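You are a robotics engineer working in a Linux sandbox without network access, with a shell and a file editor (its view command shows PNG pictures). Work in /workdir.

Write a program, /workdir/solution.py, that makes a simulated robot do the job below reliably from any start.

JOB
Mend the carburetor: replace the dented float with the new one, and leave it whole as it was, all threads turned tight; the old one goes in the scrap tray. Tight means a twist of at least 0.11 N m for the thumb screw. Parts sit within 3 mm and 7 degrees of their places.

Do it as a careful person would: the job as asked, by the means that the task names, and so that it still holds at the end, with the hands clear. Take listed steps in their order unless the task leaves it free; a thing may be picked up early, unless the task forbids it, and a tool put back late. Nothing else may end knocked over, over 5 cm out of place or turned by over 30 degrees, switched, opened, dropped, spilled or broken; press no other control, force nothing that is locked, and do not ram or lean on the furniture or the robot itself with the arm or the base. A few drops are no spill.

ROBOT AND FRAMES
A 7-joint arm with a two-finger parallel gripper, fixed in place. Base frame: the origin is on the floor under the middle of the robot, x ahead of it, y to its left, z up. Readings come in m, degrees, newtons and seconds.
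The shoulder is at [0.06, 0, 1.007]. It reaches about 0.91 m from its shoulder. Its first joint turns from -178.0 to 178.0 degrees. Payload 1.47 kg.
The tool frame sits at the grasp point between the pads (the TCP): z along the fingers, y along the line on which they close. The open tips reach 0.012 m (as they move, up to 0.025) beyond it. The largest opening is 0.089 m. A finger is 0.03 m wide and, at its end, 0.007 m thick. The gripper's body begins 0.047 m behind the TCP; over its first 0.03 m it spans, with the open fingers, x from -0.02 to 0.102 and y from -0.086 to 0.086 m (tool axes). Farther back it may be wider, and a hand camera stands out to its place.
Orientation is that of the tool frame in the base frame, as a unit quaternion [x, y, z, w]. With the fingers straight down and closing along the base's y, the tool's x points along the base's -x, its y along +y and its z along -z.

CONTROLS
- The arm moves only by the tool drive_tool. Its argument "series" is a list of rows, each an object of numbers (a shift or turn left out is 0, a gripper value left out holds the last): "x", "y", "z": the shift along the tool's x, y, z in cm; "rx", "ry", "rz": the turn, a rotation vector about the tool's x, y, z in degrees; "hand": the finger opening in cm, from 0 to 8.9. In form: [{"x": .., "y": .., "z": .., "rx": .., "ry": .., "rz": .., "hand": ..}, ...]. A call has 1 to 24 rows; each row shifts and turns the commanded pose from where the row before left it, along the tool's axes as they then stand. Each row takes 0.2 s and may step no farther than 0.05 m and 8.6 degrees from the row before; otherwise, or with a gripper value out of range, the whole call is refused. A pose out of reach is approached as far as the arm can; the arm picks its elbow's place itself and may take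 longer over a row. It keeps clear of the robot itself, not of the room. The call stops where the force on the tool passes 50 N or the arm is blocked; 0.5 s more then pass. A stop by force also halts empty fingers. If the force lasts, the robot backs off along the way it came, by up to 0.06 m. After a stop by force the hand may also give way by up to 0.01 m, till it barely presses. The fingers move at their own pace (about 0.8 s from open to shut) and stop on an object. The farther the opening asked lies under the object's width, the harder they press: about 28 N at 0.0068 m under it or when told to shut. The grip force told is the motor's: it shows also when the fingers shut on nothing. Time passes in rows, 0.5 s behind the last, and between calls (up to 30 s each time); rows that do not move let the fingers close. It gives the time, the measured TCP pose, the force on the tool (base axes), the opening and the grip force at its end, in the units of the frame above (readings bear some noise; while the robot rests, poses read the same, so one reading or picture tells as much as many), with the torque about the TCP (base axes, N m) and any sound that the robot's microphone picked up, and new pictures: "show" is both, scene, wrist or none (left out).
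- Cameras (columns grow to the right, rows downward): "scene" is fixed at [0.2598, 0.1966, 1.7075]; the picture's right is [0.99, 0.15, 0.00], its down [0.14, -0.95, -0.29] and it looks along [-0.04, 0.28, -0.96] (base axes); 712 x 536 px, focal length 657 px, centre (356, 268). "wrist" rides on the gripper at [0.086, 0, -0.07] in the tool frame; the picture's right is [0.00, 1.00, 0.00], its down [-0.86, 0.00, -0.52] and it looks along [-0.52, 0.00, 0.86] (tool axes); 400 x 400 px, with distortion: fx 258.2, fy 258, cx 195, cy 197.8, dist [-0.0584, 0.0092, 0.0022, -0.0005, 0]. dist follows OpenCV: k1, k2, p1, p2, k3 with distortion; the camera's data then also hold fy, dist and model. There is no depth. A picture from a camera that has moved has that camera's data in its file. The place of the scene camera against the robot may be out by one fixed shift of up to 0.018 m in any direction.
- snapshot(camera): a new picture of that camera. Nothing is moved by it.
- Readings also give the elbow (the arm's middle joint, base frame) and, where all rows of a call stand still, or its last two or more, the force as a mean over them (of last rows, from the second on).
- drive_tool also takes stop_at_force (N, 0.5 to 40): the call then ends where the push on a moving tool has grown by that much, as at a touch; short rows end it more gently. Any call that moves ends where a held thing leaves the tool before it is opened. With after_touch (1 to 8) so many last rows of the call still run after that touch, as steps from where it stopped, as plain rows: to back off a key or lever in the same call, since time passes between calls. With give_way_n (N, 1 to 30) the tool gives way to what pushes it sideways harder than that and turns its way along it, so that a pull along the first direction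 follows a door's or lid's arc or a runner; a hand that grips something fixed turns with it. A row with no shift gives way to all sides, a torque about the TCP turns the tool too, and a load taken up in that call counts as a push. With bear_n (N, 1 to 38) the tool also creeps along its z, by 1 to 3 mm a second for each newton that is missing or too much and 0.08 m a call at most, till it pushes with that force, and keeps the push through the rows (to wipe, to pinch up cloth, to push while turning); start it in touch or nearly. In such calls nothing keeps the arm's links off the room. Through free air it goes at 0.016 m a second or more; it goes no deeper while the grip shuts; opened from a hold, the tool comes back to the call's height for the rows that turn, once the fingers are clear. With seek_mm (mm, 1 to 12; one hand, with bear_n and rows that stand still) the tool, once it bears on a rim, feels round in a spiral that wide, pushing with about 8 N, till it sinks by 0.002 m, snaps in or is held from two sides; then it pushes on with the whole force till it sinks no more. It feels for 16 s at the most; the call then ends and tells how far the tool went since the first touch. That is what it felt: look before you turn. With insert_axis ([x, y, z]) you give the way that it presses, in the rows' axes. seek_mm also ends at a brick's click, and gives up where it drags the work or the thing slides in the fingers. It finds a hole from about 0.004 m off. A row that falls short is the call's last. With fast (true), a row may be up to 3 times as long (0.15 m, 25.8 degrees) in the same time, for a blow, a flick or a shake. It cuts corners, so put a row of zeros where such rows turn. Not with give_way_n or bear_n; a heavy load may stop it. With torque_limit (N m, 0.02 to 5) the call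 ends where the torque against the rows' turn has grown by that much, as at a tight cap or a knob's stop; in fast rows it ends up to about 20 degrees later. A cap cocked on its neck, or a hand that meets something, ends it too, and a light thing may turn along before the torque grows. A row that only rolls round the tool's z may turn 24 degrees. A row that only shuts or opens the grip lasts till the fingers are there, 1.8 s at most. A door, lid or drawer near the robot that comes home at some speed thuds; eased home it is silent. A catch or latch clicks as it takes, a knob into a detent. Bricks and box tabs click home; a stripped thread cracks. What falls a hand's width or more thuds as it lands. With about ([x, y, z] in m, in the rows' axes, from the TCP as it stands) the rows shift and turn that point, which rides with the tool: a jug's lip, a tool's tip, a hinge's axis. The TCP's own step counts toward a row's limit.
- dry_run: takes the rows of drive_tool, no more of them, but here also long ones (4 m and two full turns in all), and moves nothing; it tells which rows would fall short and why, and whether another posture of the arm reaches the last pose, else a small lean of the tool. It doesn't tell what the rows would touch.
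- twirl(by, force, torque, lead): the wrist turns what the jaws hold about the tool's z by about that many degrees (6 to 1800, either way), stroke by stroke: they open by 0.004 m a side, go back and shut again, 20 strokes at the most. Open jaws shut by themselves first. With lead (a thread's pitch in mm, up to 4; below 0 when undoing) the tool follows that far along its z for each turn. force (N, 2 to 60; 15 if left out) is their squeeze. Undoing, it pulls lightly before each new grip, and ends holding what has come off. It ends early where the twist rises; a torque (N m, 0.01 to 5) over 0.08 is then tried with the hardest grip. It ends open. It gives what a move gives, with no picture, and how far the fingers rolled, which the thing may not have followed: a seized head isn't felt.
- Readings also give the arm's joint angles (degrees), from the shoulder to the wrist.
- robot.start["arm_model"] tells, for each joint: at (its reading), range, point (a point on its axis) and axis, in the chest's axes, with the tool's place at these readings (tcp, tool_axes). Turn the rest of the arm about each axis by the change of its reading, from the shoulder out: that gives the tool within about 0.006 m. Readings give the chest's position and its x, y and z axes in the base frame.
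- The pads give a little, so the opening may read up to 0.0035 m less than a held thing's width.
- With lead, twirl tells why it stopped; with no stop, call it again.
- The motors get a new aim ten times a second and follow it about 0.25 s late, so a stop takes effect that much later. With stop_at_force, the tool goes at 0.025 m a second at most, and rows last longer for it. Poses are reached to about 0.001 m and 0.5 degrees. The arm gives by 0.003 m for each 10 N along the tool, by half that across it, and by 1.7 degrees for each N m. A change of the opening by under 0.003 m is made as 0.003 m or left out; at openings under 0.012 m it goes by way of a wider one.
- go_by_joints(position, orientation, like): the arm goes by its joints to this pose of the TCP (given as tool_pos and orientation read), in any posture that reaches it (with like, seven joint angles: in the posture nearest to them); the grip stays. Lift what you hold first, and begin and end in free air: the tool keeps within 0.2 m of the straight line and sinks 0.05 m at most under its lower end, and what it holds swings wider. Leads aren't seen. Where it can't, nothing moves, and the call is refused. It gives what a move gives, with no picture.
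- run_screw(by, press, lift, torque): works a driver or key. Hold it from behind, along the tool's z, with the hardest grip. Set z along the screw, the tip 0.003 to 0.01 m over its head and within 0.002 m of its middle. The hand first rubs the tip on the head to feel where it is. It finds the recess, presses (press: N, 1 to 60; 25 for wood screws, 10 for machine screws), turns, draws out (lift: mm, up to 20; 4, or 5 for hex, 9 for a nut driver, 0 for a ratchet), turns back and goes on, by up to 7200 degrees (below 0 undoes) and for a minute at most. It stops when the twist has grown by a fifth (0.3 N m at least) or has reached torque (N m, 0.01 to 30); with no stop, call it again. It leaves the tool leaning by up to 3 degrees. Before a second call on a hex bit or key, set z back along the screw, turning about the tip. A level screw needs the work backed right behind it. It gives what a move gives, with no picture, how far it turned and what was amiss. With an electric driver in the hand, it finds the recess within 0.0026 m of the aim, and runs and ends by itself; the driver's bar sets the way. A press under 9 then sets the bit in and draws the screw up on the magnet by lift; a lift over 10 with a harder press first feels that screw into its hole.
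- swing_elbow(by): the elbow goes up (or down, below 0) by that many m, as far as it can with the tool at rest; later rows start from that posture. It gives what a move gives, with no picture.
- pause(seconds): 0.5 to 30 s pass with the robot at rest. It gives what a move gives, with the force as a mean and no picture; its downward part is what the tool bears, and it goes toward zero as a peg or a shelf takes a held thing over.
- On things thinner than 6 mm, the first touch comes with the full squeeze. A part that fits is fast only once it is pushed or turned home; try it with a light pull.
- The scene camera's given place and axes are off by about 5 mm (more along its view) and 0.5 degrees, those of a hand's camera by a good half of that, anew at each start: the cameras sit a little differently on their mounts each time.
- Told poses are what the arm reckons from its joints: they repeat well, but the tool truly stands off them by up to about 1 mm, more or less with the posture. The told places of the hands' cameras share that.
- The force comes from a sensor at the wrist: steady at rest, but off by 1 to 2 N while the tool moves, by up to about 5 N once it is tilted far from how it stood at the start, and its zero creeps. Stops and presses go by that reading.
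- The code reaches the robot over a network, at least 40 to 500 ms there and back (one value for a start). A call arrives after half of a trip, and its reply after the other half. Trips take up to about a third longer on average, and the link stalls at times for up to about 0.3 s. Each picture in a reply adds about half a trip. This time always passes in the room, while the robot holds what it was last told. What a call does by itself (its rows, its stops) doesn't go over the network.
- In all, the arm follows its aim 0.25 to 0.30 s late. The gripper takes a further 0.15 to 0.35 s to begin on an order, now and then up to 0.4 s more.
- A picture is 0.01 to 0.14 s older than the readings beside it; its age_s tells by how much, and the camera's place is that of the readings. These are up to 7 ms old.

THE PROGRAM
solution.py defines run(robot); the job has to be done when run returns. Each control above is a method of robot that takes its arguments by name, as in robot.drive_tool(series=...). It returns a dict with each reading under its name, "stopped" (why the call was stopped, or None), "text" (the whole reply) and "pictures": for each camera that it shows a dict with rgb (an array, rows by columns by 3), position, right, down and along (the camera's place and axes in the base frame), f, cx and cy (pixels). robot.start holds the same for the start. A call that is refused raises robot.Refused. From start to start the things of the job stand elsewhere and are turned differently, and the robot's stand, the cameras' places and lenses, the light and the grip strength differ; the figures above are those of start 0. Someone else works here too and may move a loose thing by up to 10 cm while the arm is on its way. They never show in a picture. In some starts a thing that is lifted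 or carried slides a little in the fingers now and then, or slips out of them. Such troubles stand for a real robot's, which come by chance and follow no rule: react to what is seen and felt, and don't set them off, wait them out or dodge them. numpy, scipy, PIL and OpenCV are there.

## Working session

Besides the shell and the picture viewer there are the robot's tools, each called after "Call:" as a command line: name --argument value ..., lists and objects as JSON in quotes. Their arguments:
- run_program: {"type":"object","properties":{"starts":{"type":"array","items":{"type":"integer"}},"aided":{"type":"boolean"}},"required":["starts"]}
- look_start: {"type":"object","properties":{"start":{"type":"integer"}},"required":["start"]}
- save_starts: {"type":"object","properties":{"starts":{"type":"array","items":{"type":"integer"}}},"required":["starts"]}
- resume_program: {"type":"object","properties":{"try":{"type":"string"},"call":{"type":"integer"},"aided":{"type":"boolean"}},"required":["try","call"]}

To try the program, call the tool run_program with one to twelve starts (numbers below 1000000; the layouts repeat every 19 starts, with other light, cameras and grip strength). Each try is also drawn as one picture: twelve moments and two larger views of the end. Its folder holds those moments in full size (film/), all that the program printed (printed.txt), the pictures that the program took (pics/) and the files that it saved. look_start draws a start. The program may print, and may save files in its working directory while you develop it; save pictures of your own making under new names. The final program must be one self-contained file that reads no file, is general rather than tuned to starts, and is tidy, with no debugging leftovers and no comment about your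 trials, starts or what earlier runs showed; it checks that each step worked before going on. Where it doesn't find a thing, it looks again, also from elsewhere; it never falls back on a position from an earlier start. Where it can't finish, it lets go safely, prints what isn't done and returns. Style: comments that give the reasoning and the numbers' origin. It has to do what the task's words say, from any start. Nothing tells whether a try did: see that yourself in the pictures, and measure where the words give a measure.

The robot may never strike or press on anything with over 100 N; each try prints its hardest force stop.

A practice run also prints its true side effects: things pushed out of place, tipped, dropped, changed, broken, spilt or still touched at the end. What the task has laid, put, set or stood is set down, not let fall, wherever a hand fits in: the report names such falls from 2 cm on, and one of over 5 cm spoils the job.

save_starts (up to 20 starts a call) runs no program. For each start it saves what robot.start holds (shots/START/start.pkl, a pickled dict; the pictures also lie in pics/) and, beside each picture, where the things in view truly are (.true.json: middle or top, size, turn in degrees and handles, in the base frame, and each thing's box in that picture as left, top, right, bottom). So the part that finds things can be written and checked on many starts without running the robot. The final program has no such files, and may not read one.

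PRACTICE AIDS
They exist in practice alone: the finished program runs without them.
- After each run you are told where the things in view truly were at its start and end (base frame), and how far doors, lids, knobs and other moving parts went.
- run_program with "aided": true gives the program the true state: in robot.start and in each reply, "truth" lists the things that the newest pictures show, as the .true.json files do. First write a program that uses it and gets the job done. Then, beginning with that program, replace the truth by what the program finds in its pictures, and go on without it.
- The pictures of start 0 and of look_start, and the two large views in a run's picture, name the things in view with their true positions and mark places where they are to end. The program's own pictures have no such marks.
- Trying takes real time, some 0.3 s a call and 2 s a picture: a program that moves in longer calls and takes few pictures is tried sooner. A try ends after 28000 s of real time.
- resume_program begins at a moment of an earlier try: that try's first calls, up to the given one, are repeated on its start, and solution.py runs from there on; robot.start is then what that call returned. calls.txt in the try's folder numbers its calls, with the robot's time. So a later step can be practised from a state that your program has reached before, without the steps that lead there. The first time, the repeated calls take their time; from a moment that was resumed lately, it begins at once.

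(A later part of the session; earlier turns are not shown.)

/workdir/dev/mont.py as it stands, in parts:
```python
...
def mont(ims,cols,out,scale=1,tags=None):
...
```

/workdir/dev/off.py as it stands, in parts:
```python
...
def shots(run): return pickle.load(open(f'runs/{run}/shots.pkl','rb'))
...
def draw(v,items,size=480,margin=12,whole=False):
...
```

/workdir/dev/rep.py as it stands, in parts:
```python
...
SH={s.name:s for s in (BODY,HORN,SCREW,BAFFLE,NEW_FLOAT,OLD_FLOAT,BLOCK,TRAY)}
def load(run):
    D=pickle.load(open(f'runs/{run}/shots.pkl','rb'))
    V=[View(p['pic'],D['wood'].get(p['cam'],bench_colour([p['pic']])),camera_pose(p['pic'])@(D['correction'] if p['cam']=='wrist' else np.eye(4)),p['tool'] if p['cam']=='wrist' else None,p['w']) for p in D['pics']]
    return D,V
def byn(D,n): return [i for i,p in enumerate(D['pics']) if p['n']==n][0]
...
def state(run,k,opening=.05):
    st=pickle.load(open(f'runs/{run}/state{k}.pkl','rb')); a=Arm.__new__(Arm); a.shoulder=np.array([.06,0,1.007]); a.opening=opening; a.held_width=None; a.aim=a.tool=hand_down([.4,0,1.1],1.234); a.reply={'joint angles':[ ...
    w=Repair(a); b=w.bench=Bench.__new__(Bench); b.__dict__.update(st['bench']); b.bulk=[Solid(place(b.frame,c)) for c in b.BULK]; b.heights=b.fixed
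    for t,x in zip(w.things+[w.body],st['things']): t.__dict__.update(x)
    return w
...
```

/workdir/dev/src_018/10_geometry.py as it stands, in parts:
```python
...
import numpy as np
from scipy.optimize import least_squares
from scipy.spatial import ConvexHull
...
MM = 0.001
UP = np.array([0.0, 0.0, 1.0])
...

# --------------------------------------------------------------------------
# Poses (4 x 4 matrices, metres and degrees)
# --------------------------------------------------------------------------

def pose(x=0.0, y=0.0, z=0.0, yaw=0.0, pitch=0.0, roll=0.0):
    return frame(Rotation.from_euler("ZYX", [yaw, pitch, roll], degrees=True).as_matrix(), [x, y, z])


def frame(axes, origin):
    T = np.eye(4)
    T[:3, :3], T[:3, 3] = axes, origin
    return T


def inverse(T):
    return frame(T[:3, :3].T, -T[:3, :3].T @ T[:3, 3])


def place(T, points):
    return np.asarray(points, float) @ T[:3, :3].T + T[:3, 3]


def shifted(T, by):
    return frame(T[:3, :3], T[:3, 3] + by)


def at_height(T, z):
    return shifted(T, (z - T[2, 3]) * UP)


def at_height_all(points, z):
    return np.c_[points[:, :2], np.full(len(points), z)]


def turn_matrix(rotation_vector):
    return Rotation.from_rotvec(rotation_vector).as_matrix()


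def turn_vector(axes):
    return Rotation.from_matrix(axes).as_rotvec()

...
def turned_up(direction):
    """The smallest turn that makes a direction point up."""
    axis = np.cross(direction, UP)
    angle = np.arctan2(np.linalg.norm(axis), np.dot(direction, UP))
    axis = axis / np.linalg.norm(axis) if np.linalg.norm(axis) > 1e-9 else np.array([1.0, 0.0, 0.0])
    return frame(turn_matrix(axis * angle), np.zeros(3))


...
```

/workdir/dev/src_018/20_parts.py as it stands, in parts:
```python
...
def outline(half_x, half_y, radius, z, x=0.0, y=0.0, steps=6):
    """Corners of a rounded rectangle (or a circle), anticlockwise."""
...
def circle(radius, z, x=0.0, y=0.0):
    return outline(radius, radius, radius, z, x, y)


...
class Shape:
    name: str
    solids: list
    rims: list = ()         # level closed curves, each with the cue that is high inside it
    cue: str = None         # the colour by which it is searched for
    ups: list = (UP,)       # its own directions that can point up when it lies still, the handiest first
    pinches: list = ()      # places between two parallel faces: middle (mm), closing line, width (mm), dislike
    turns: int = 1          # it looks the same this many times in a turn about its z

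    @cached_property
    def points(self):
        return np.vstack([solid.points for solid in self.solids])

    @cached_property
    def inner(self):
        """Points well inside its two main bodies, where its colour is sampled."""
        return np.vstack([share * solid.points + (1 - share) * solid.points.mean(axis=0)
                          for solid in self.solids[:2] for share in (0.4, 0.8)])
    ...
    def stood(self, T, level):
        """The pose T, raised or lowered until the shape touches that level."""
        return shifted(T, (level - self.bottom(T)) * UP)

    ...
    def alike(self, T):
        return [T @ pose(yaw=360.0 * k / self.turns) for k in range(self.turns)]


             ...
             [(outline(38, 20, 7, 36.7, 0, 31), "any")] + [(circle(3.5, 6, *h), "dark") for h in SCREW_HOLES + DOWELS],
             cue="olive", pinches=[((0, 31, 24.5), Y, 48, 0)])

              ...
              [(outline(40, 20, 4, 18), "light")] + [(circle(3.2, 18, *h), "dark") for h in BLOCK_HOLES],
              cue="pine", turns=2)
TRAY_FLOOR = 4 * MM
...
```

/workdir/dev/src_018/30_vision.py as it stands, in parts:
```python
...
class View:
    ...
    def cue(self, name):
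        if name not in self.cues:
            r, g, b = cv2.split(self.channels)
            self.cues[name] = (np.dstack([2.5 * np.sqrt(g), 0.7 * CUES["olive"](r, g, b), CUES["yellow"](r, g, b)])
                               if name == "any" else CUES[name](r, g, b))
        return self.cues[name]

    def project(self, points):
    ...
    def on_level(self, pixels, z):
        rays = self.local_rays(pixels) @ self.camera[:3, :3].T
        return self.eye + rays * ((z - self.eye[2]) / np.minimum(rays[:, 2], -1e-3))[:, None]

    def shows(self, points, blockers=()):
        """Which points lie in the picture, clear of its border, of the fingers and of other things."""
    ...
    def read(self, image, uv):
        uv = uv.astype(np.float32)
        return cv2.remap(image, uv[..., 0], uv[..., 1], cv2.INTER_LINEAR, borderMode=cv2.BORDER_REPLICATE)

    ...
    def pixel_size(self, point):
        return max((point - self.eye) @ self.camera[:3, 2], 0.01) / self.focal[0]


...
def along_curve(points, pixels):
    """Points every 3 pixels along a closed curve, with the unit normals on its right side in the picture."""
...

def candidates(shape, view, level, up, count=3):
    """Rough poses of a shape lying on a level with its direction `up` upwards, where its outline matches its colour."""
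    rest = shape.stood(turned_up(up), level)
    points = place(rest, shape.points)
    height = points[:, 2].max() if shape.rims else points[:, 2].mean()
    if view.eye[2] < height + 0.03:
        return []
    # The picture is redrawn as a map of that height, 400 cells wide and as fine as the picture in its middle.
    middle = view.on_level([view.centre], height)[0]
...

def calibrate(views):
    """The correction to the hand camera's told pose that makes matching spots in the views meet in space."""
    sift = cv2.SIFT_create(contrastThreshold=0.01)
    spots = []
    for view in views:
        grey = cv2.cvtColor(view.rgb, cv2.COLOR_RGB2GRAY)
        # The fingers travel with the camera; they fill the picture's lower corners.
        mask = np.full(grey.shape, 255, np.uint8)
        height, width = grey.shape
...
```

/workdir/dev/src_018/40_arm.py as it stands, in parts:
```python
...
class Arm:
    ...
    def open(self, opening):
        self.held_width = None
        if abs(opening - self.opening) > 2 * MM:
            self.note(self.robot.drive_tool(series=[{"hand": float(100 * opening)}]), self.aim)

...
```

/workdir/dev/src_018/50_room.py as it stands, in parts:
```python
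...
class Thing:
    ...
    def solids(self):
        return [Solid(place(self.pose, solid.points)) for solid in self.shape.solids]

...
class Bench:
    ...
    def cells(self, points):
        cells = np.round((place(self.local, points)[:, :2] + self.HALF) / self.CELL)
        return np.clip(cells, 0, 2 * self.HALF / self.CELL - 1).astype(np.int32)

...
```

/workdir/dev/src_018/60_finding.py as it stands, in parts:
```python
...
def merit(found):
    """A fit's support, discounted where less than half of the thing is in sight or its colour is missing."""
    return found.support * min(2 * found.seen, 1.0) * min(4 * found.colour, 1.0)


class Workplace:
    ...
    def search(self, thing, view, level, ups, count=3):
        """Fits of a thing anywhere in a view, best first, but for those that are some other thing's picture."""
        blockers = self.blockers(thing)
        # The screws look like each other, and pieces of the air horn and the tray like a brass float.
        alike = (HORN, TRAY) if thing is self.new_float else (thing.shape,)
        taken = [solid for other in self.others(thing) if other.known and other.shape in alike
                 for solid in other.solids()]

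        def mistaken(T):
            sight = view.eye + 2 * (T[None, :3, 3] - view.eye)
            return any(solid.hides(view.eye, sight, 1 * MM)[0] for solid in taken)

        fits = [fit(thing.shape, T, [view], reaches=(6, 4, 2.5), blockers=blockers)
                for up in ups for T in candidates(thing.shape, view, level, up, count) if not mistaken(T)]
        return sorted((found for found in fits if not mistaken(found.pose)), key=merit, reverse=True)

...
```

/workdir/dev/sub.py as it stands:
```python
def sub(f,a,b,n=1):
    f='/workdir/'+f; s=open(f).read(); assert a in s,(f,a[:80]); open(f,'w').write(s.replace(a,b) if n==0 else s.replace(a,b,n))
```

```bash
cd /workdir && cat > dev/e2.py <<'P'
exec(open('dev/sub.py').read())
s=open('src/30_vision.py').read()
a=s.index('def candidates('); b=s.index('def calibrate(')
new='''def colour_matches(shape, view, rest, ground, cell, yaws):
    """For each yaw and each place on a map, how much more of the shape's colour is inside its outline than around."""
    chart = view.read(view.cue(shape.cue), view.project(ground))
    half = int(np.hypot(*place(rest, shape.points)[:, :2].T).max() / cell) + 6
    for yaw in yaws:
        stamp = np.zeros((2 * half + 1,) * 2, np.float32)
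        for solid in shape.solids:
            corners = place(pose(yaw=yaw) @ rest, solid.points)[:, :2] / cell + half
            cv2.fillConvexPoly(stamp, cv2.convexHull(np.round(corners).astype(np.int32)), 1.0)
        around = cv2.dilate(stamp, np.ones((9, 9))) - stamp
        # Inside against each side of the surroundings alone, so that the corner of a larger thing does not match.
        across = place(pose(yaw=-yaw), np.dstack([*np.meshgrid(*[np.arange(-half, half + 1)] * 2), 0 * stamp]))
        sides = [around * (sign * across[..., axis] > 0) for axis in (0, 1) for sign in (1, -1)]
        mean = [cv2.filter2D(chart, -1, (k / k.sum()).astype(np.float32)) for k in [stamp] + sides]
        yield mean[0] - 0.5 * (np.max(mean[1:], axis=0) + np.mean(mean[1:], axis=0))


def edge_matches(shape, view, rest, ground, cell, yaws):
    """For each yaw and each place on a map, the share of the shape's rims along which the picture has an edge."""
    half = int(np.hypot(*shape.points[:, :2].T).max() / cell) + 2
    curves, fields = [place(rest, curve) for curve in shape.landmarks], []
    for curve in curves:
        chart = view.read(view.cue("any"), view.project(at_height_all(ground, curve[0, 2])))
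        slope = (cv2.Sobel(chart, -1, 1, 0) + 1j * cv2.Sobel(chart, -1, 0, 1)) / 8
        # Squaring a slope doubles its angle, which makes a rise and a fall alike.
        along = cv2.GaussianBlur(np.dstack([(slope ** 2).sum(axis=2).real, (slope ** 2).sum(axis=2).imag]), (0, 0), 0.8)
        fields.append((along[..., 0] + 1j * along[..., 1]) / (np.linalg.norm(along, axis=2) + 0.03 ** 2))
    spectra = np.fft.fft2(fields)
    for yaw in yaws:
        stamps = np.zeros(spectra.shape, complex)
        for stamp, curve in zip(stamps, curves):
            corners = place(pose(yaw=yaw), curve) / cell
            points, normals = along_curve(corners, corners[:, :2])
            np.add.at(stamp, tuple(np.round(points[:, 1::-1]).astype(int).T), (normals @ (1, 1j)) ** 2)
        yield np.fft.ifft2((spectra * np.fft.fft2(stamps).conj()).sum(axis=0)).real / np.abs(stamps).sum()


def candidates(shape, view, level, up, count=3):
    """Rough poses of a shape lying on a level with its direction `up` upwards, where the picture matches it best."""
    rest = shape.stood(turned_up(up), level)
    points = place(rest, shape.points)
    height = points[:, 2].max() if shape.rims else points[:, 2].mean()
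    if view.eye[2] < height + 0.03:
        return []
    # The picture is redrawn as a map of that height, 400 cells wide and as fine as the picture in its middle.
    middle = view.on_level([view.centre], height)[0]
    cell = max(view.pixel_size(middle), np.ptp(points, axis=0).max() / 80)
    steps = (np.arange(400) - 199.5) * cell
    ground = middle + np.dstack([*np.meshgrid(steps, steps), np.zeros((400, 400))])
    inside = np.kron(view.shows(ground[4::8, 4::8].reshape(-1, 3)).reshape(50, 50), np.ones((8, 8)))

    turns = shape.turns if abs(up[2]) > 0.9 else 1
    yaws = np.arange(0, 360 / turns, 4 if shape.landmarks else 15)
    matcher = edge_matches if shape.landmarks else colour_matches
    matches = np.array(list(matcher(shape, view, rest, ground, cell, yaws))) * inside
    best, found = matches.max(axis=0), []
    for _ in range(count):
        row, column = np.unravel_index(best.argmax(), best.shape)
        if best[row, column] < 0.2:
            break
        cv2.circle(best, (int(column), int(row)), int(np.ptp(points, axis=0).max() / 2 / cell) + 6, 0.0, -1)
        # A patch of colour hardly tells how a small thing is turned, so other turns are offered too.
        yaw = yaws[matches[:, row, column].argmax()]
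        found += [pose(*ground[row, column, :2], yaw=yaw + more) @ rest
                  for more in range(0, 360 // turns, 90 if shape.landmarks else 30)]
    return found


'''
open('src/30_vision.py','w').write(s[:a]+new+s[b:])
sub('src/10_geometry.py','''    return np.c_[points[:, :2], np.full(len(points), z)]''','''    return points * (1, 1, 0) + z * UP''')
sub('src/20_parts.py','''    turns: int = 1          # it looks the same this many times in a turn about its z
''','''    turns: int = 1          # it looks the same this many times in a turn about its z
    landmarks: list = ()    # level closed curves by which it is searched for, if its colour is too near the bench's
''')
sub('src/20_parts.py','''cue="olive", pinches=[((0, 31, 24.5), Y, 48, 0)])''','''cue="olive", pinches=[((0, 31, 24.5), Y, 48, 0)],
             landmarks=[outline(59.5, 59.5, 8, 4), outline(41, 23, 9, 36.7, 0, 31)])''')
sub('src/20_parts.py','''cue="pine", turns=2)''','''cue="pine", turns=2, landmarks=[outline(40, 20, 4, 18)])''')
sub('src/30_vision.py','''    half = int(np.hypot(*shape.points[:, :2].T).max() / cell) + 2
    curves,''','''    curves,''')
P
python3 dev/e2.py; export OMP_NUM_THREADS=1; time (timeout 280 python3 dev/t16.py "screw block" 3 0.15 0.7; timeout 280 python3 dev/t16.py "air horn" 2 0.15 0.7)
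```

```text
screw block n 171 first 163 missing 8 merit pct [0.76 0.91 0.96 0.97] false pct [0.36 0.55 0.71] cpu 0.3
[('10', 37, -1), ('10', 334, -1), ('10', 371, -1), ('14', 319, -1), ('14', 786, -1), ('14', 1313, -1), ('18', 236, -1), ('9', 597, -1)]
air horn n 71 first 71 missing 0 merit pct [0.85 0.89 0.94 0.96] false pct [0.37 0.51 0.54] cpu 1.0
[]
real	1m28.253s
user	2m4.158s
sys	0m14.827s
```

```bash
cd /workdir && cat > dev/pm.py <<'P'
import sys; a=sys.argv[1:]; sys.argv=['x']
exec(open('dev/rep.py').read())
ims=[];lab=[]
for x in a:
    r,n=x.split(':'); D,V=load(r if '_' in r else '018_start'+r); i=byn(D,int(n)); ims.append(draw(V[i],[(SH[a],T) for a,T in D['pics'][i]['fits']],whole=True,size=300)); lab.append(x)
mont(ims,4,'v/m.png',1,lab)
P
python3 dev/pm.py 10:37 10:334 10:371 14:319 14:786 14:1313 18:236 9:597
```

```text
(no output)
```

View /workdir/v/m.png

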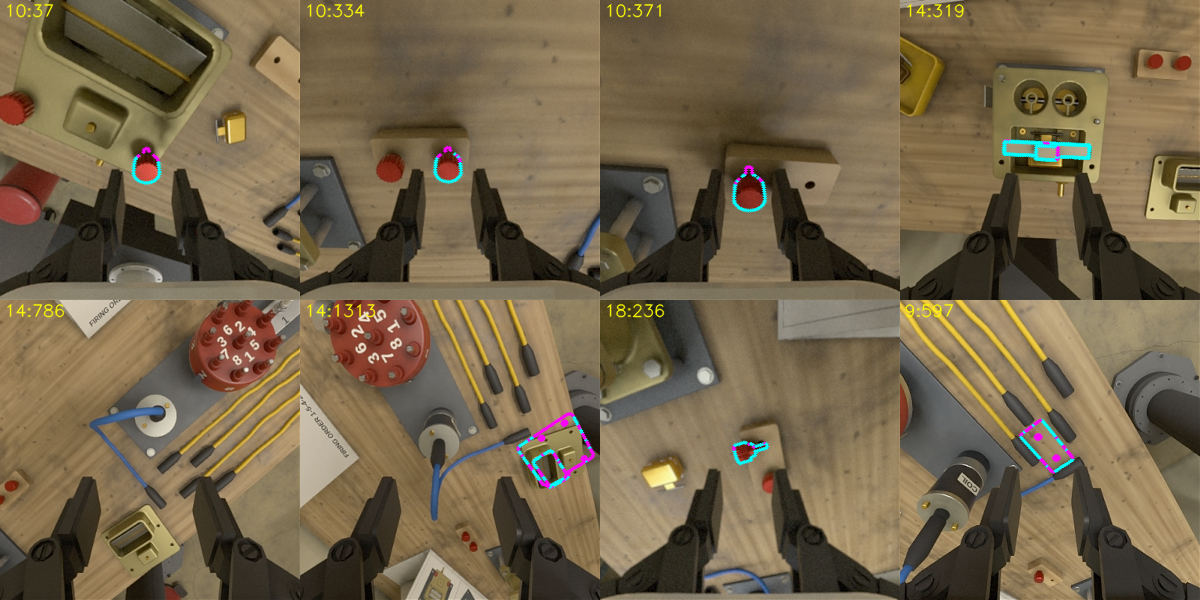

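```bash
cd /workdir && export OMP_NUM_THREADS=1; time (for n in "new float:3" "baffle:2" "scrap tray:3" "dented float:1"; do timeout 140 python3 dev/t16.py "${n%:*}" ${n#*:} 0.15 0.7; done)
```

```text
new float n 107 first 105 missing 2 merit pct [0.41 0.56 0.74 0.82] false pct [0.09 0.43 0.53] cpu 1.2
[('18', 324, -1), ('18', 364, -1)]
baffle n 72 first 28 missing 43 merit pct [0.23 0.67 0.84 0.89] false pct [0.52 0.65 0.77] cpu 0.7
[('10', 236, -1), ('11', 195, -1), ('12', 300, -1), ('12', 309, -1), ('12', 321, -1), ('12', 333, -1), ('12', 345, -1), ('12', 357, -1), ('12', 369, -1), ('12', 381, -1), ('12', 393, -1), ('12', 405, -1), ('12', 417, -1), ('12', 429, -1)]
scrap tray n 77 first 23 missing 48 merit pct [0.34 0.4  0.57 0.76] false pct [0.43 0.53 0.74] cpu 0.5
[('10', 21, -1), ('10', 189, -1), ('10', 219, -1), ('10', 292, 2), ('10', 402, -1), ('11', 222, -1), ('11', 418, -1), ('12', 190, -1), ('12', 223, -1), ('12', 309, -1), ('12', 345, -1), ('12', 381, -1), ('12', 417, -1), ('12', 453, -1)]
real	4m31.932s
user	4m0.652s
sys	0m4.400s
```

```bash
cd /workdir && cat > dev/pm2.py <<'P'
import sys; a=sys.argv[1:]; sys.argv=['x']
exec(open('dev/rep.py').read())
name=a[0]; ims=[];lab=[]
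for x in a[1:]:
    r,n=x.split(':'); run=r if '_' in r else '018_start'+r; D,V=load(run); i=byn(D,int(n)); w=state(run,1); th=[t for t in w.things if t.shape.name==name][0]
    for t in w.things: t.known=False
    f=w.search(th,V[i],w.bench.z,th.shape.ups[:1])
    c=V[i].cue(th.shape.cue); ims+= [draw(V[i],[(th.shape,q.pose) for q in f[:1]],whole=True,size=300), cv2.resize(np.dstack([np.clip(c*200+40,0,255).astype(np.uint8)]*3),(300,300))]; lab+=[x+' %.2f'%(merit(f[0]) if f else 0),'']
mont(ims,4,'v/m.png',1,lab)
P
python3 dev/pm2.py baffle 10:236 11:195 12:300 12:309 && cp v/m.png v/m1.png && python3 dev/pm2.py "scrap tray" 10:21 10:189 10:219 11:222
```

```text
(no output)
```

View /workdir/v/m1.png

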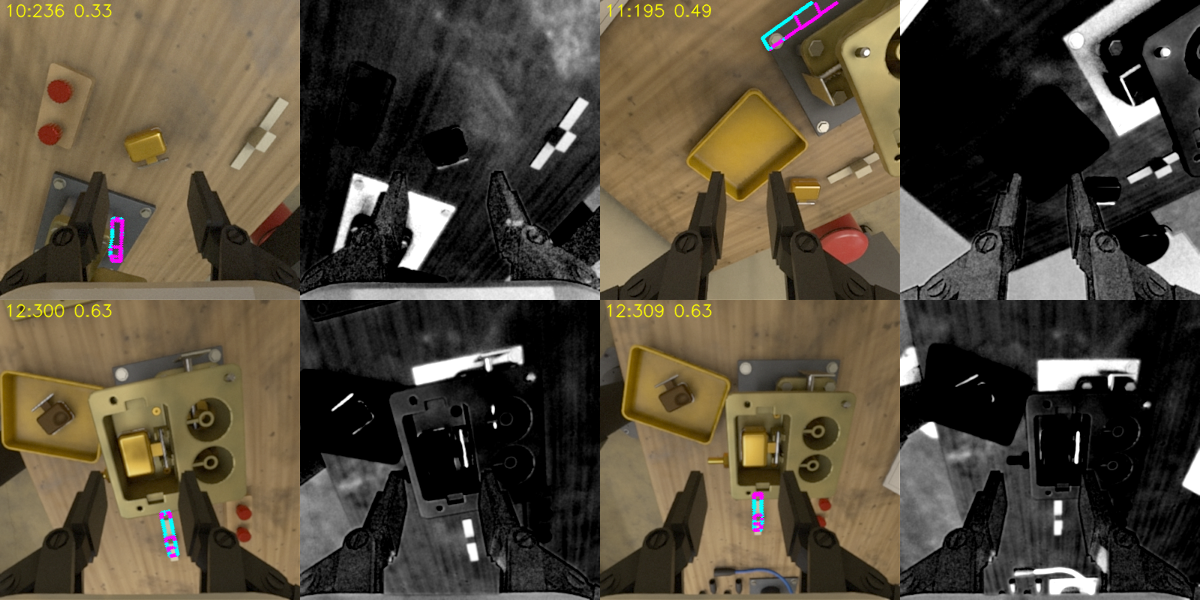

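View /workdir/v/m.png

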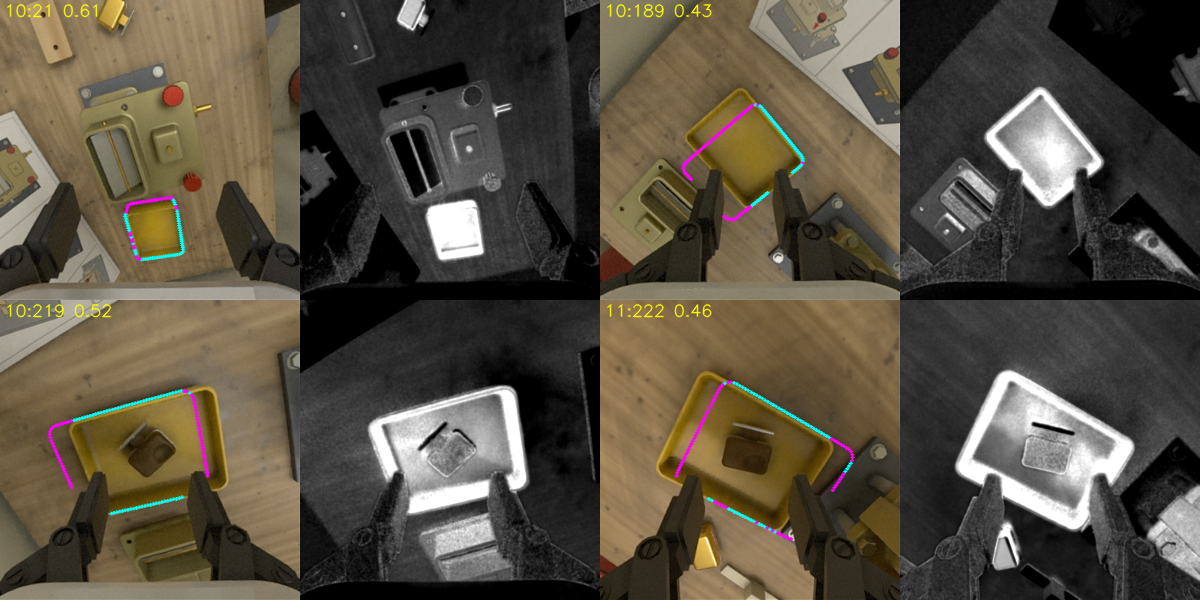

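```bash
cd /workdir && cat > dev/e3.py <<'P'
exec(open('dev/sub.py').read())
s=open('src/30_vision.py').read()
a=s.index('def colour_matches('); b=s.index('def calibrate(')
new='''# --------------------------------------------------------------------------
# Searching a picture for a shape
# --------------------------------------------------------------------------

class Chart:
    """A picture redrawn as maps of level planes, as fine as the picture in its middle or as a shape's size needs."""

    CELLS = 400

    def __init__(self, view, height, size, blockers):
        self.view, middle = view, view.on_level([view.centre], height)[0]
        self.cell = max(view.pixel_size(middle), size / 80)
        steps = (np.arange(self.CELLS) - (self.CELLS - 1) / 2) * self.cell
        self.ground = middle + np.dstack([*np.meshgrid(steps, steps), np.zeros((self.CELLS,) * 2)])
        shown = view.shows(self.ground[2::4, 2::4].reshape(-1, 3), blockers).reshape(self.CELLS // 4, -1)
        self.shown = np.kron(shown, np.ones((4, 4))).astype(np.float32)

    def colour_matches(self, cue, outlines, yaws):
        """For each yaw and place, how much more of a colour is inside the outlines than around them."""
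        chart = np.clip(self.view.read(self.view.cue(cue), self.view.project(self.ground)), 0, 1) * self.shown
        half = int(np.hypot(*np.vstack(outlines)[:, :2].T).max() / self.cell) + 6
        offsets = np.dstack([*np.meshgrid(*[np.arange(-half, half + 1)] * 2), np.zeros((2 * half + 1,) * 2)])
        for yaw in yaws:
            stamp = np.zeros(offsets.shape[:2], np.float32)
            for curve in outlines:
                corners = place(pose(yaw=yaw), curve)[:, :2] / self.cell + half
                cv2.fillConvexPoly(stamp, np.round(corners).astype(np.int32), 1.0)
            around, across = cv2.dilate(stamp, np.ones((9, 9))) - stamp, place(pose(yaw=-yaw), offsets)
            # Inside against each side of the surroundings alone, so that the corner of a larger thing does not match.
            sides = [around * (sign * across[..., axis] > 0) for axis in (0, 1) for sign in (1, -1)]
            mean = [cv2.filter2D(chart, -1, (k / k.sum()).astype(np.float32)) for k in [stamp] + sides]
            yield mean[0] - 0.5 * (np.max(mean[1:], axis=0) + np.mean(mean[1:], axis=0))

    def edge_matches(self, outlines, yaws):
        """For each yaw and place, the share of the outlines along which the picture has an edge."""
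        fields = []
        for curve in outlines:
            chart = self.view.read(self.view.cue("any"), self.view.project(at_height_all(self.ground, curve[0, 2])))
            slope = (cv2.Sobel(chart, -1, 1, 0) + 1j * cv2.Sobel(chart, -1, 0, 1)) / 8
            # Squaring a slope doubles its angle, which makes a rise and a fall alike. The grain's slopes are 0.03.
            along = gaussian_filter((slope ** 2).sum(axis=2), 0.8)
            fields.append(self.shown * along / (np.abs(along) + 0.03 ** 2))
        spectra = fft2(np.array(fields, np.complex64))
        for yaw in yaws:
            stamps = np.zeros_like(spectra)
            for stamp, curve in zip(stamps, outlines):
                corners = place(pose(yaw=yaw), curve) / self.cell
                points, normals = along_curve(corners, corners[:, :2])
                np.add.at(stamp, tuple(np.round(points[:, 1::-1]).astype(int).T), (normals @ (1, 1j)) ** 2)
            yield ifft2((spectra * fft2(stamps).conj()).sum(axis=0)).real / np.abs(stamps).sum()


def candidates(shape, view, level, up, count, blockers):
    """Rough poses of a shape lying on a level with its direction `up` upwards, where the picture matches it best."""
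    rest = shape.stood(turned_up(up), level)
    outlines = []
    for points in (place(rest, solid.points) for solid in shape.solids[:2]):
        # From above, a body's outline is at the top of its widest part.
        hull = points[ConvexHull(points[:, :2]).vertices]
        widest = np.linalg.norm(points[:, None, :2] - hull[:, :2], axis=2).min(axis=1) < 0.1 * MM
        outlines.append(at_height_all(hull, points[widest, 2].max()))
    height, size = outlines[0][0, 2], np.ptp(shape.points, axis=0).max()
    if view.eye[2] < height + 0.03:
        return []
    chart = Chart(view, height, size, blockers)
    turns = shape.turns if abs(up[2]) > 0.9 else 1
    # From one yaw to the next the outline's ends move by three cells.
    yaws = np.arange(0, 360 / turns, min(np.degrees(6 * chart.cell / size), 15))
    matches = np.array(list(chart.edge_matches(outlines, yaws)))
    if not shape.drab:
        matches = 0.5 * (matches + np.array(list(chart.colour_matches(shape.cue, outlines, yaws))))
    best, found = matches.max(axis=0), []
    for _ in range(count):
        row, column = np.unravel_index(best.argmax(), best.shape)
        if best[row, column] < 0.2:
            break
        cv2.circle(best, (int(column), int(row)), int(size / 2 / chart.cell) + 6, 0.0, -1)
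        # The outline hardly tells how a small thing is turned, so other turns are offered too.
        yaw = yaws[matches[:, row, column].argmax()]
        found += [pose(*chart.ground[row, column, :2], yaw=yaw + more) @ rest
                  for more in range(0, 360 // turns, 45 if size < 0.05 else 180 if turns == 2 else 90)]
    return found


# --------------------------------------------------------------------------
# Calibrating the hand camera
# --------------------------------------------------------------------------

'''
open('src/30_vision.py','w').write(s[:a]+new+s[b:])
sub('src/20_parts.py','''    landmarks: list = ()    # level closed curves by which it is searched for, if its colour is too near the bench's
''','''    drab: bool = False      # its colour is too near the bench's or the floor's to search by
''')
sub('src/20_parts.py',''',
             landmarks=[outline(59.5, 59.5, 8, 4), outline(41, 23, 9, 36.7, 0, 31)])''',''', drab=True)''')
sub('src/20_parts.py','''landmarks=[outline(40, 20, 4, 18)])''','''drab=True)''')
sub('src/10_geometry.py','''from scipy.optimize''','''from scipy.fft import fft2, ifft2
from scipy.ndimage import gaussian_filter
from scipy.optimize''')
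sub('src/60_finding.py','candidates(thing.shape, view, level, up, count)','candidates(thing.shape, view, level, up, count, blockers)')
P
python3 dev/e3.py; export OMP_NUM_THREADS=1; time (for n in "new float:6" "baffle:4" "scrap tray:6" "screw block:8" "air horn:4"; do timeout 140 python3 dev/t16.py "${n%:*}" ${n#*:} 0.15 0.7; done)
```

```text
new float n 51 first 50 missing 1 merit pct [0.39 0.58 0.73 0.81] false pct [0.13 0.47 0.53] cpu 2.3
[('18', 324, -1)]
baffle n 33 first 33 missing 0 merit pct [0.76 0.77 0.84 0.88] false pct [0.55 0.65 0.73] cpu 1.2
[]
scrap tray n 34 first 34 missing 0 merit pct [0.5  0.61 0.74 0.83] false pct [0.04 0.19 0.41] cpu 1.4
[]
screw block n 61 first 60 missing 1 merit pct [0.78 0.89 0.96 0.98] false pct [0.43 0.51 0.68] cpu 0.2
[('17', 143, -1)]
air horn n 34 first 34 missing 0 merit pct [0.86 0.89 0.94 0.96] false pct [0.41 0.55 0.66] cpu 0.8
[]
real	2m33.175s
user	4m38.255s
sys	0m6.268s
```

```bash
cd /workdir && python3 - <<'P'
import re,glob,numpy as np,collections
S=collections.defaultdict(list)
for f in glob.glob('runs/01[68]_*/log.txt'):
    seen=set()
    for l in open(f):
        m=re.search(r'= (refine|refit|confirm) ([a-z ]+?) (?:True|False|\[).*sup ([\d.]+) seen ([\d.]+) col ([\d.]+) TRUTH-est \[([^\]]*)\]',l)
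        if m:
            e=np.linalg.norm(np.array(m[6].split(),float)); k=(m[1],m[2],e<5)
            if sum(1 for x in seen if x[0]==k)<6:
                seen.add((k,l)); S[k].append(float(m[3])*min(2*float(m[4]),1)*min(4*float(m[5]),1))
for k in sorted(S): print(k,len(S[k]),np.percentile(S[k],[0,10,50,90,100]).round(2))
P
```

```text
('confirm', 'air horn', np.False_) 1 [0.03 0.03 0.03 0.03 0.03]
('confirm', 'air horn', np.True_) 46 [0.59 0.76 0.83 0.92 0.95]
('confirm', 'baffle', np.False_) 1 [0.05 0.05 0.05 0.05 0.05]
('confirm', 'baffle', np.True_) 48 [0.43 0.56 0.81 0.91 0.95]
('confirm', 'dented float', np.True_) 26 [0.53 0.69 0.82 0.86 0.89]
('confirm', 'new float', np.False_) 1 [0. 0. 0. 0. 0.]
('confirm', 'new float', np.True_) 38 [0.53 0.65 0.78 0.92 0.98]
('confirm', 'scrap tray', np.False_) 8 [0.52 0.54 0.68 0.72 0.75]
('confirm', 'scrap tray', np.True_) 18 [0.45 0.55 0.64 0.79 0.82]
('confirm', 'screw block', np.True_) 66 [0.83 0.9  0.96 1.   1.  ]
('confirm', 'thumb screw', np.False_) 7 [0.29 0.3  0.75 0.95 1.  ]
('confirm', 'thumb screw', np.True_) 91 [0.58 0.78 0.88 0.93 0.98]
('refine', 'air horn', np.False_) 6 [0.29 0.31 0.34 0.44 0.49]
('refine', 'air horn', np.True_) 23 [0.86 0.89 0.93 0.96 0.97]
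('refine', 'baffle', np.True_) 26 [0.88 0.89 0.91 0.94 0.96]
('refine', 'dented float', np.True_) 23 [0.6  0.74 0.83 0.87 0.9 ]
('refine', 'new float', np.False_) 6 [0.66 0.67 0.68 0.7  0.71]
('refine', 'new float', np.True_) 35 [0.62 0.69 0.76 0.86 0.9 ]
('refine', 'scrap tray', np.False_) 4 [0.68 0.68 0.71 0.74 0.75]
('refine', 'scrap tray', np.True_) 9 [0.63 0.73 0.81 0.85 0.86]
('refine', 'screw block', np.False_) 17 [0.14 0.22 0.38 0.47 0.49]
('refine', 'screw block', np.True_) 21 [0.81 0.94 1.   1.   1.  ]
('refine', 'thumb screw', np.False_) 3 [0.1  0.22 0.68 0.7  0.71]
('refine', 'thumb screw', np.True_) 65 [0.53 0.64 0.68 0.86 0.99]
('refit', 'baffle', np.True_) 13 [0.87 0.88 0.9  0.92 0.92]
('refit', 'dented float', np.True_) 13 [0.69 0.71 0.78 0.81 0.81]
('refit', 'scrap tray', np.False_) 10 [0.44 0.48 0.53 0.67 0.71]
('refit', 'scrap tray', np.True_) 13 [0.64 0.67 0.8  0.85 0.86]
('refit', 'screw block', np.True_) 32 [0.79 0.92 0.96 0.98 0.99]
```

```bash
cd /workdir && grep -h "= \(refine\|refit\|confirm\) scrap" runs/01[68]_*/log.txt -H | sed 's/runs.//; s/.log.txt: */ /; s/scrap tray//' | awk '!s[$1]++ || 0' | cut -c1-170; python3 - <<'P'
import pickle,glob
for f in sorted(glob.glob('runs/01[68]_*/shots.pkl')):
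    D=pickle.load(open(f,'rb'))
    print(f[5:16],{tuple(t['size']) for p in D['pics'] for t in p['truth'] or [] if t['name']=='scrap tray'},end='; ')
P
echo; grep -h "= refine new float" runs/018_start12/log.txt | head -4 | cut -c1-170
```

```text
016_start2 155  675.0       = refine  [-245.1 -10.7 -115.0 | -155.9 -0.0 0.0] sup 0.75 seen 0.82 col 0.80 TRUTH-est [-0.4 -2.8  0.2] yaw 24 tilt 0 
016_start3 157  641.0       = refine  [-181.5 59.8 -121.0 | -170.9 -0.0 0.0] sup 0.75 seen 0.82 col 0.72 TRUTH-est [-1.2  0.1  5.5] yaw 9 tilt 0 
016_start5 153  630.8       = refine  [-171.4 87.7 -115.0 | 174.5 -0.0 0.0] sup 0.86 seen 0.83 col 0.76 TRUTH-est [-0.5 -2.8 -0.6] yaw -5 tilt 0 
018_start10 195  641.5       = refine  [-224.7 40.0 -120.6 | 175.0 -0.0 0.0] sup 0.63 seen 0.86 col 0.80 TRUTH-est [0.8 0.  4.3] yaw -5 tilt 0 
018_start11 195  666.1       = refine  [-170.8 -6.4 -115.0 | -168.1 0.0 0.0] sup 0.79 seen 0.80 col 0.76 TRUTH-est [-2.  -1.7 -0.5] yaw 12 tilt 0 
018_start12 196  589.7       = refine  [-37.0 -138.5 -121.0 | 67.9 0.0 0.0] sup 0.69 seen 0.87 col 0.69 TRUTH-est [-1.4  1.5  7.2] yaw -112 tilt 0 
018_start13 196  662.0       = refine  [-163.3 74.1 -121.3 | 167.9 0.0 0.0] sup 0.73 seen 0.85 col 0.77 TRUTH-est [-0.1  1.1  6.8] yaw -12 tilt 0 
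018_start14 223  680.7       = refine  [-246.3 71.6 -115.0 | 153.0 0.0 0.0] sup 0.85 seen 0.87 col 0.84 TRUTH-est [ 3.8  0.7 -1.1] yaw -27 tilt 0 
018_start15 257  652.5       = refine  [-177.3 53.2 -118.8 | -171.9 0.0 0.0] sup 0.77 seen 0.83 col 0.69 TRUTH-est [ 1.4 -2.1  4.2] yaw 8 tilt 0 
018_start16 193  605.3       = refine  [-210.1 59.7 -115.0 | -152.8 -0.0 0.0] sup 0.84 seen 0.81 col 0.69 TRUTH-est [ 0.2 -1.7  0.6] yaw 27 tilt 0 
018_start17 194  617.1       = refine  [-236.6 28.6 -117.9 | -163.1 -1.2 3.2] sup 0.82 seen 0.84 col 0.75 TRUTH-est [ 0.6 -2.7  2.2] yaw 17 tilt 0 
018_start7 193  666.6       = refine  [-199.1 -27.2 -115.0 | -159.3 -0.0 0.0] sup 0.81 seen 0.81 col 0.71 TRUTH-est [ 1.  -2.6 -0.4] yaw 20 tilt 0 
018_start9 196  567.6       = refine  [-188.9 106.8 -120.8 | 155.6 0.0 0.0] sup 0.68 seen 0.87 col 0.75 TRUTH-est [-0.1  1.   6.3] yaw -25 tilt 0 
016_start0/ {(0.13, 0.1, 0.028)}; 016_start2/ {(0.13, 0.1, 0.028)}; 016_start3/ {(0.13, 0.1, 0.028)}; 016_start4/ {(0.13, 0.1, 0.028)}; 016_start5/ {(0.13, 0.1, 0.028)}; 016_start6/ {(0.13, 0.1, 0.028)}; 018_start10 {(0.13, 0.1, 0.028)}; 018_start11 {(0.13, 0.1, 0.028)}; 018_start12 {(0.13, 0.1, 0.028)}; 018_start13 {(0.13, 0.1, 0.028)}; 018_start14 {(0.13, 0.1, 0.028)}; 018_start15 {(0.13, 0.1, 0.028)}; 018_start16 {(0.13, 0.1, 0.028)}; 018_start17 {(0.13, 0.1, 0.028)}; 018_start18 {(0.13, 0.1, 0.028)}; 018_start7/ {(0.13, 0.1, 0.028)}; 018_start8/ {(0.13, 0.1, 0.028)}; 018_start9/ {(0.13, 0.1, 0.028)}; 
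 239  646.2       = refine new float [78.7 -88.3 -104.7 | -42.3 -0.0 -0.0] sup 0.69 seen 0.98 col 0.94 TRUTH-est [ 0.9 -0.6  0.9] yaw -43 tilt 0 
 270  705.9       = refine new float [-175.6 45.9 -104.7 | 117.5 0.0 0.0] sup 0.73 seen 1.00 col 0.91 TRUTH-est [0.3 1.2 0.9] yaw 118 tilt 0 
 300  762.7     = refine new float [1.4 -33.5 -16.7 | 0.4 0.0 0.0] sup 0.70 seen 1.00 col 0.89 TRUTH-est [ 0.6  1.  -1. ] yaw -0 tilt 0 
 312  779.4       = refine new float [1.6 -33.5 -16.1 | -0.0 0.0 -0.0] sup 0.70 seen 1.00 col 0.93 TRUTH-est [ 0.4  0.9 -1.6] yaw -0 tilt 0 
```

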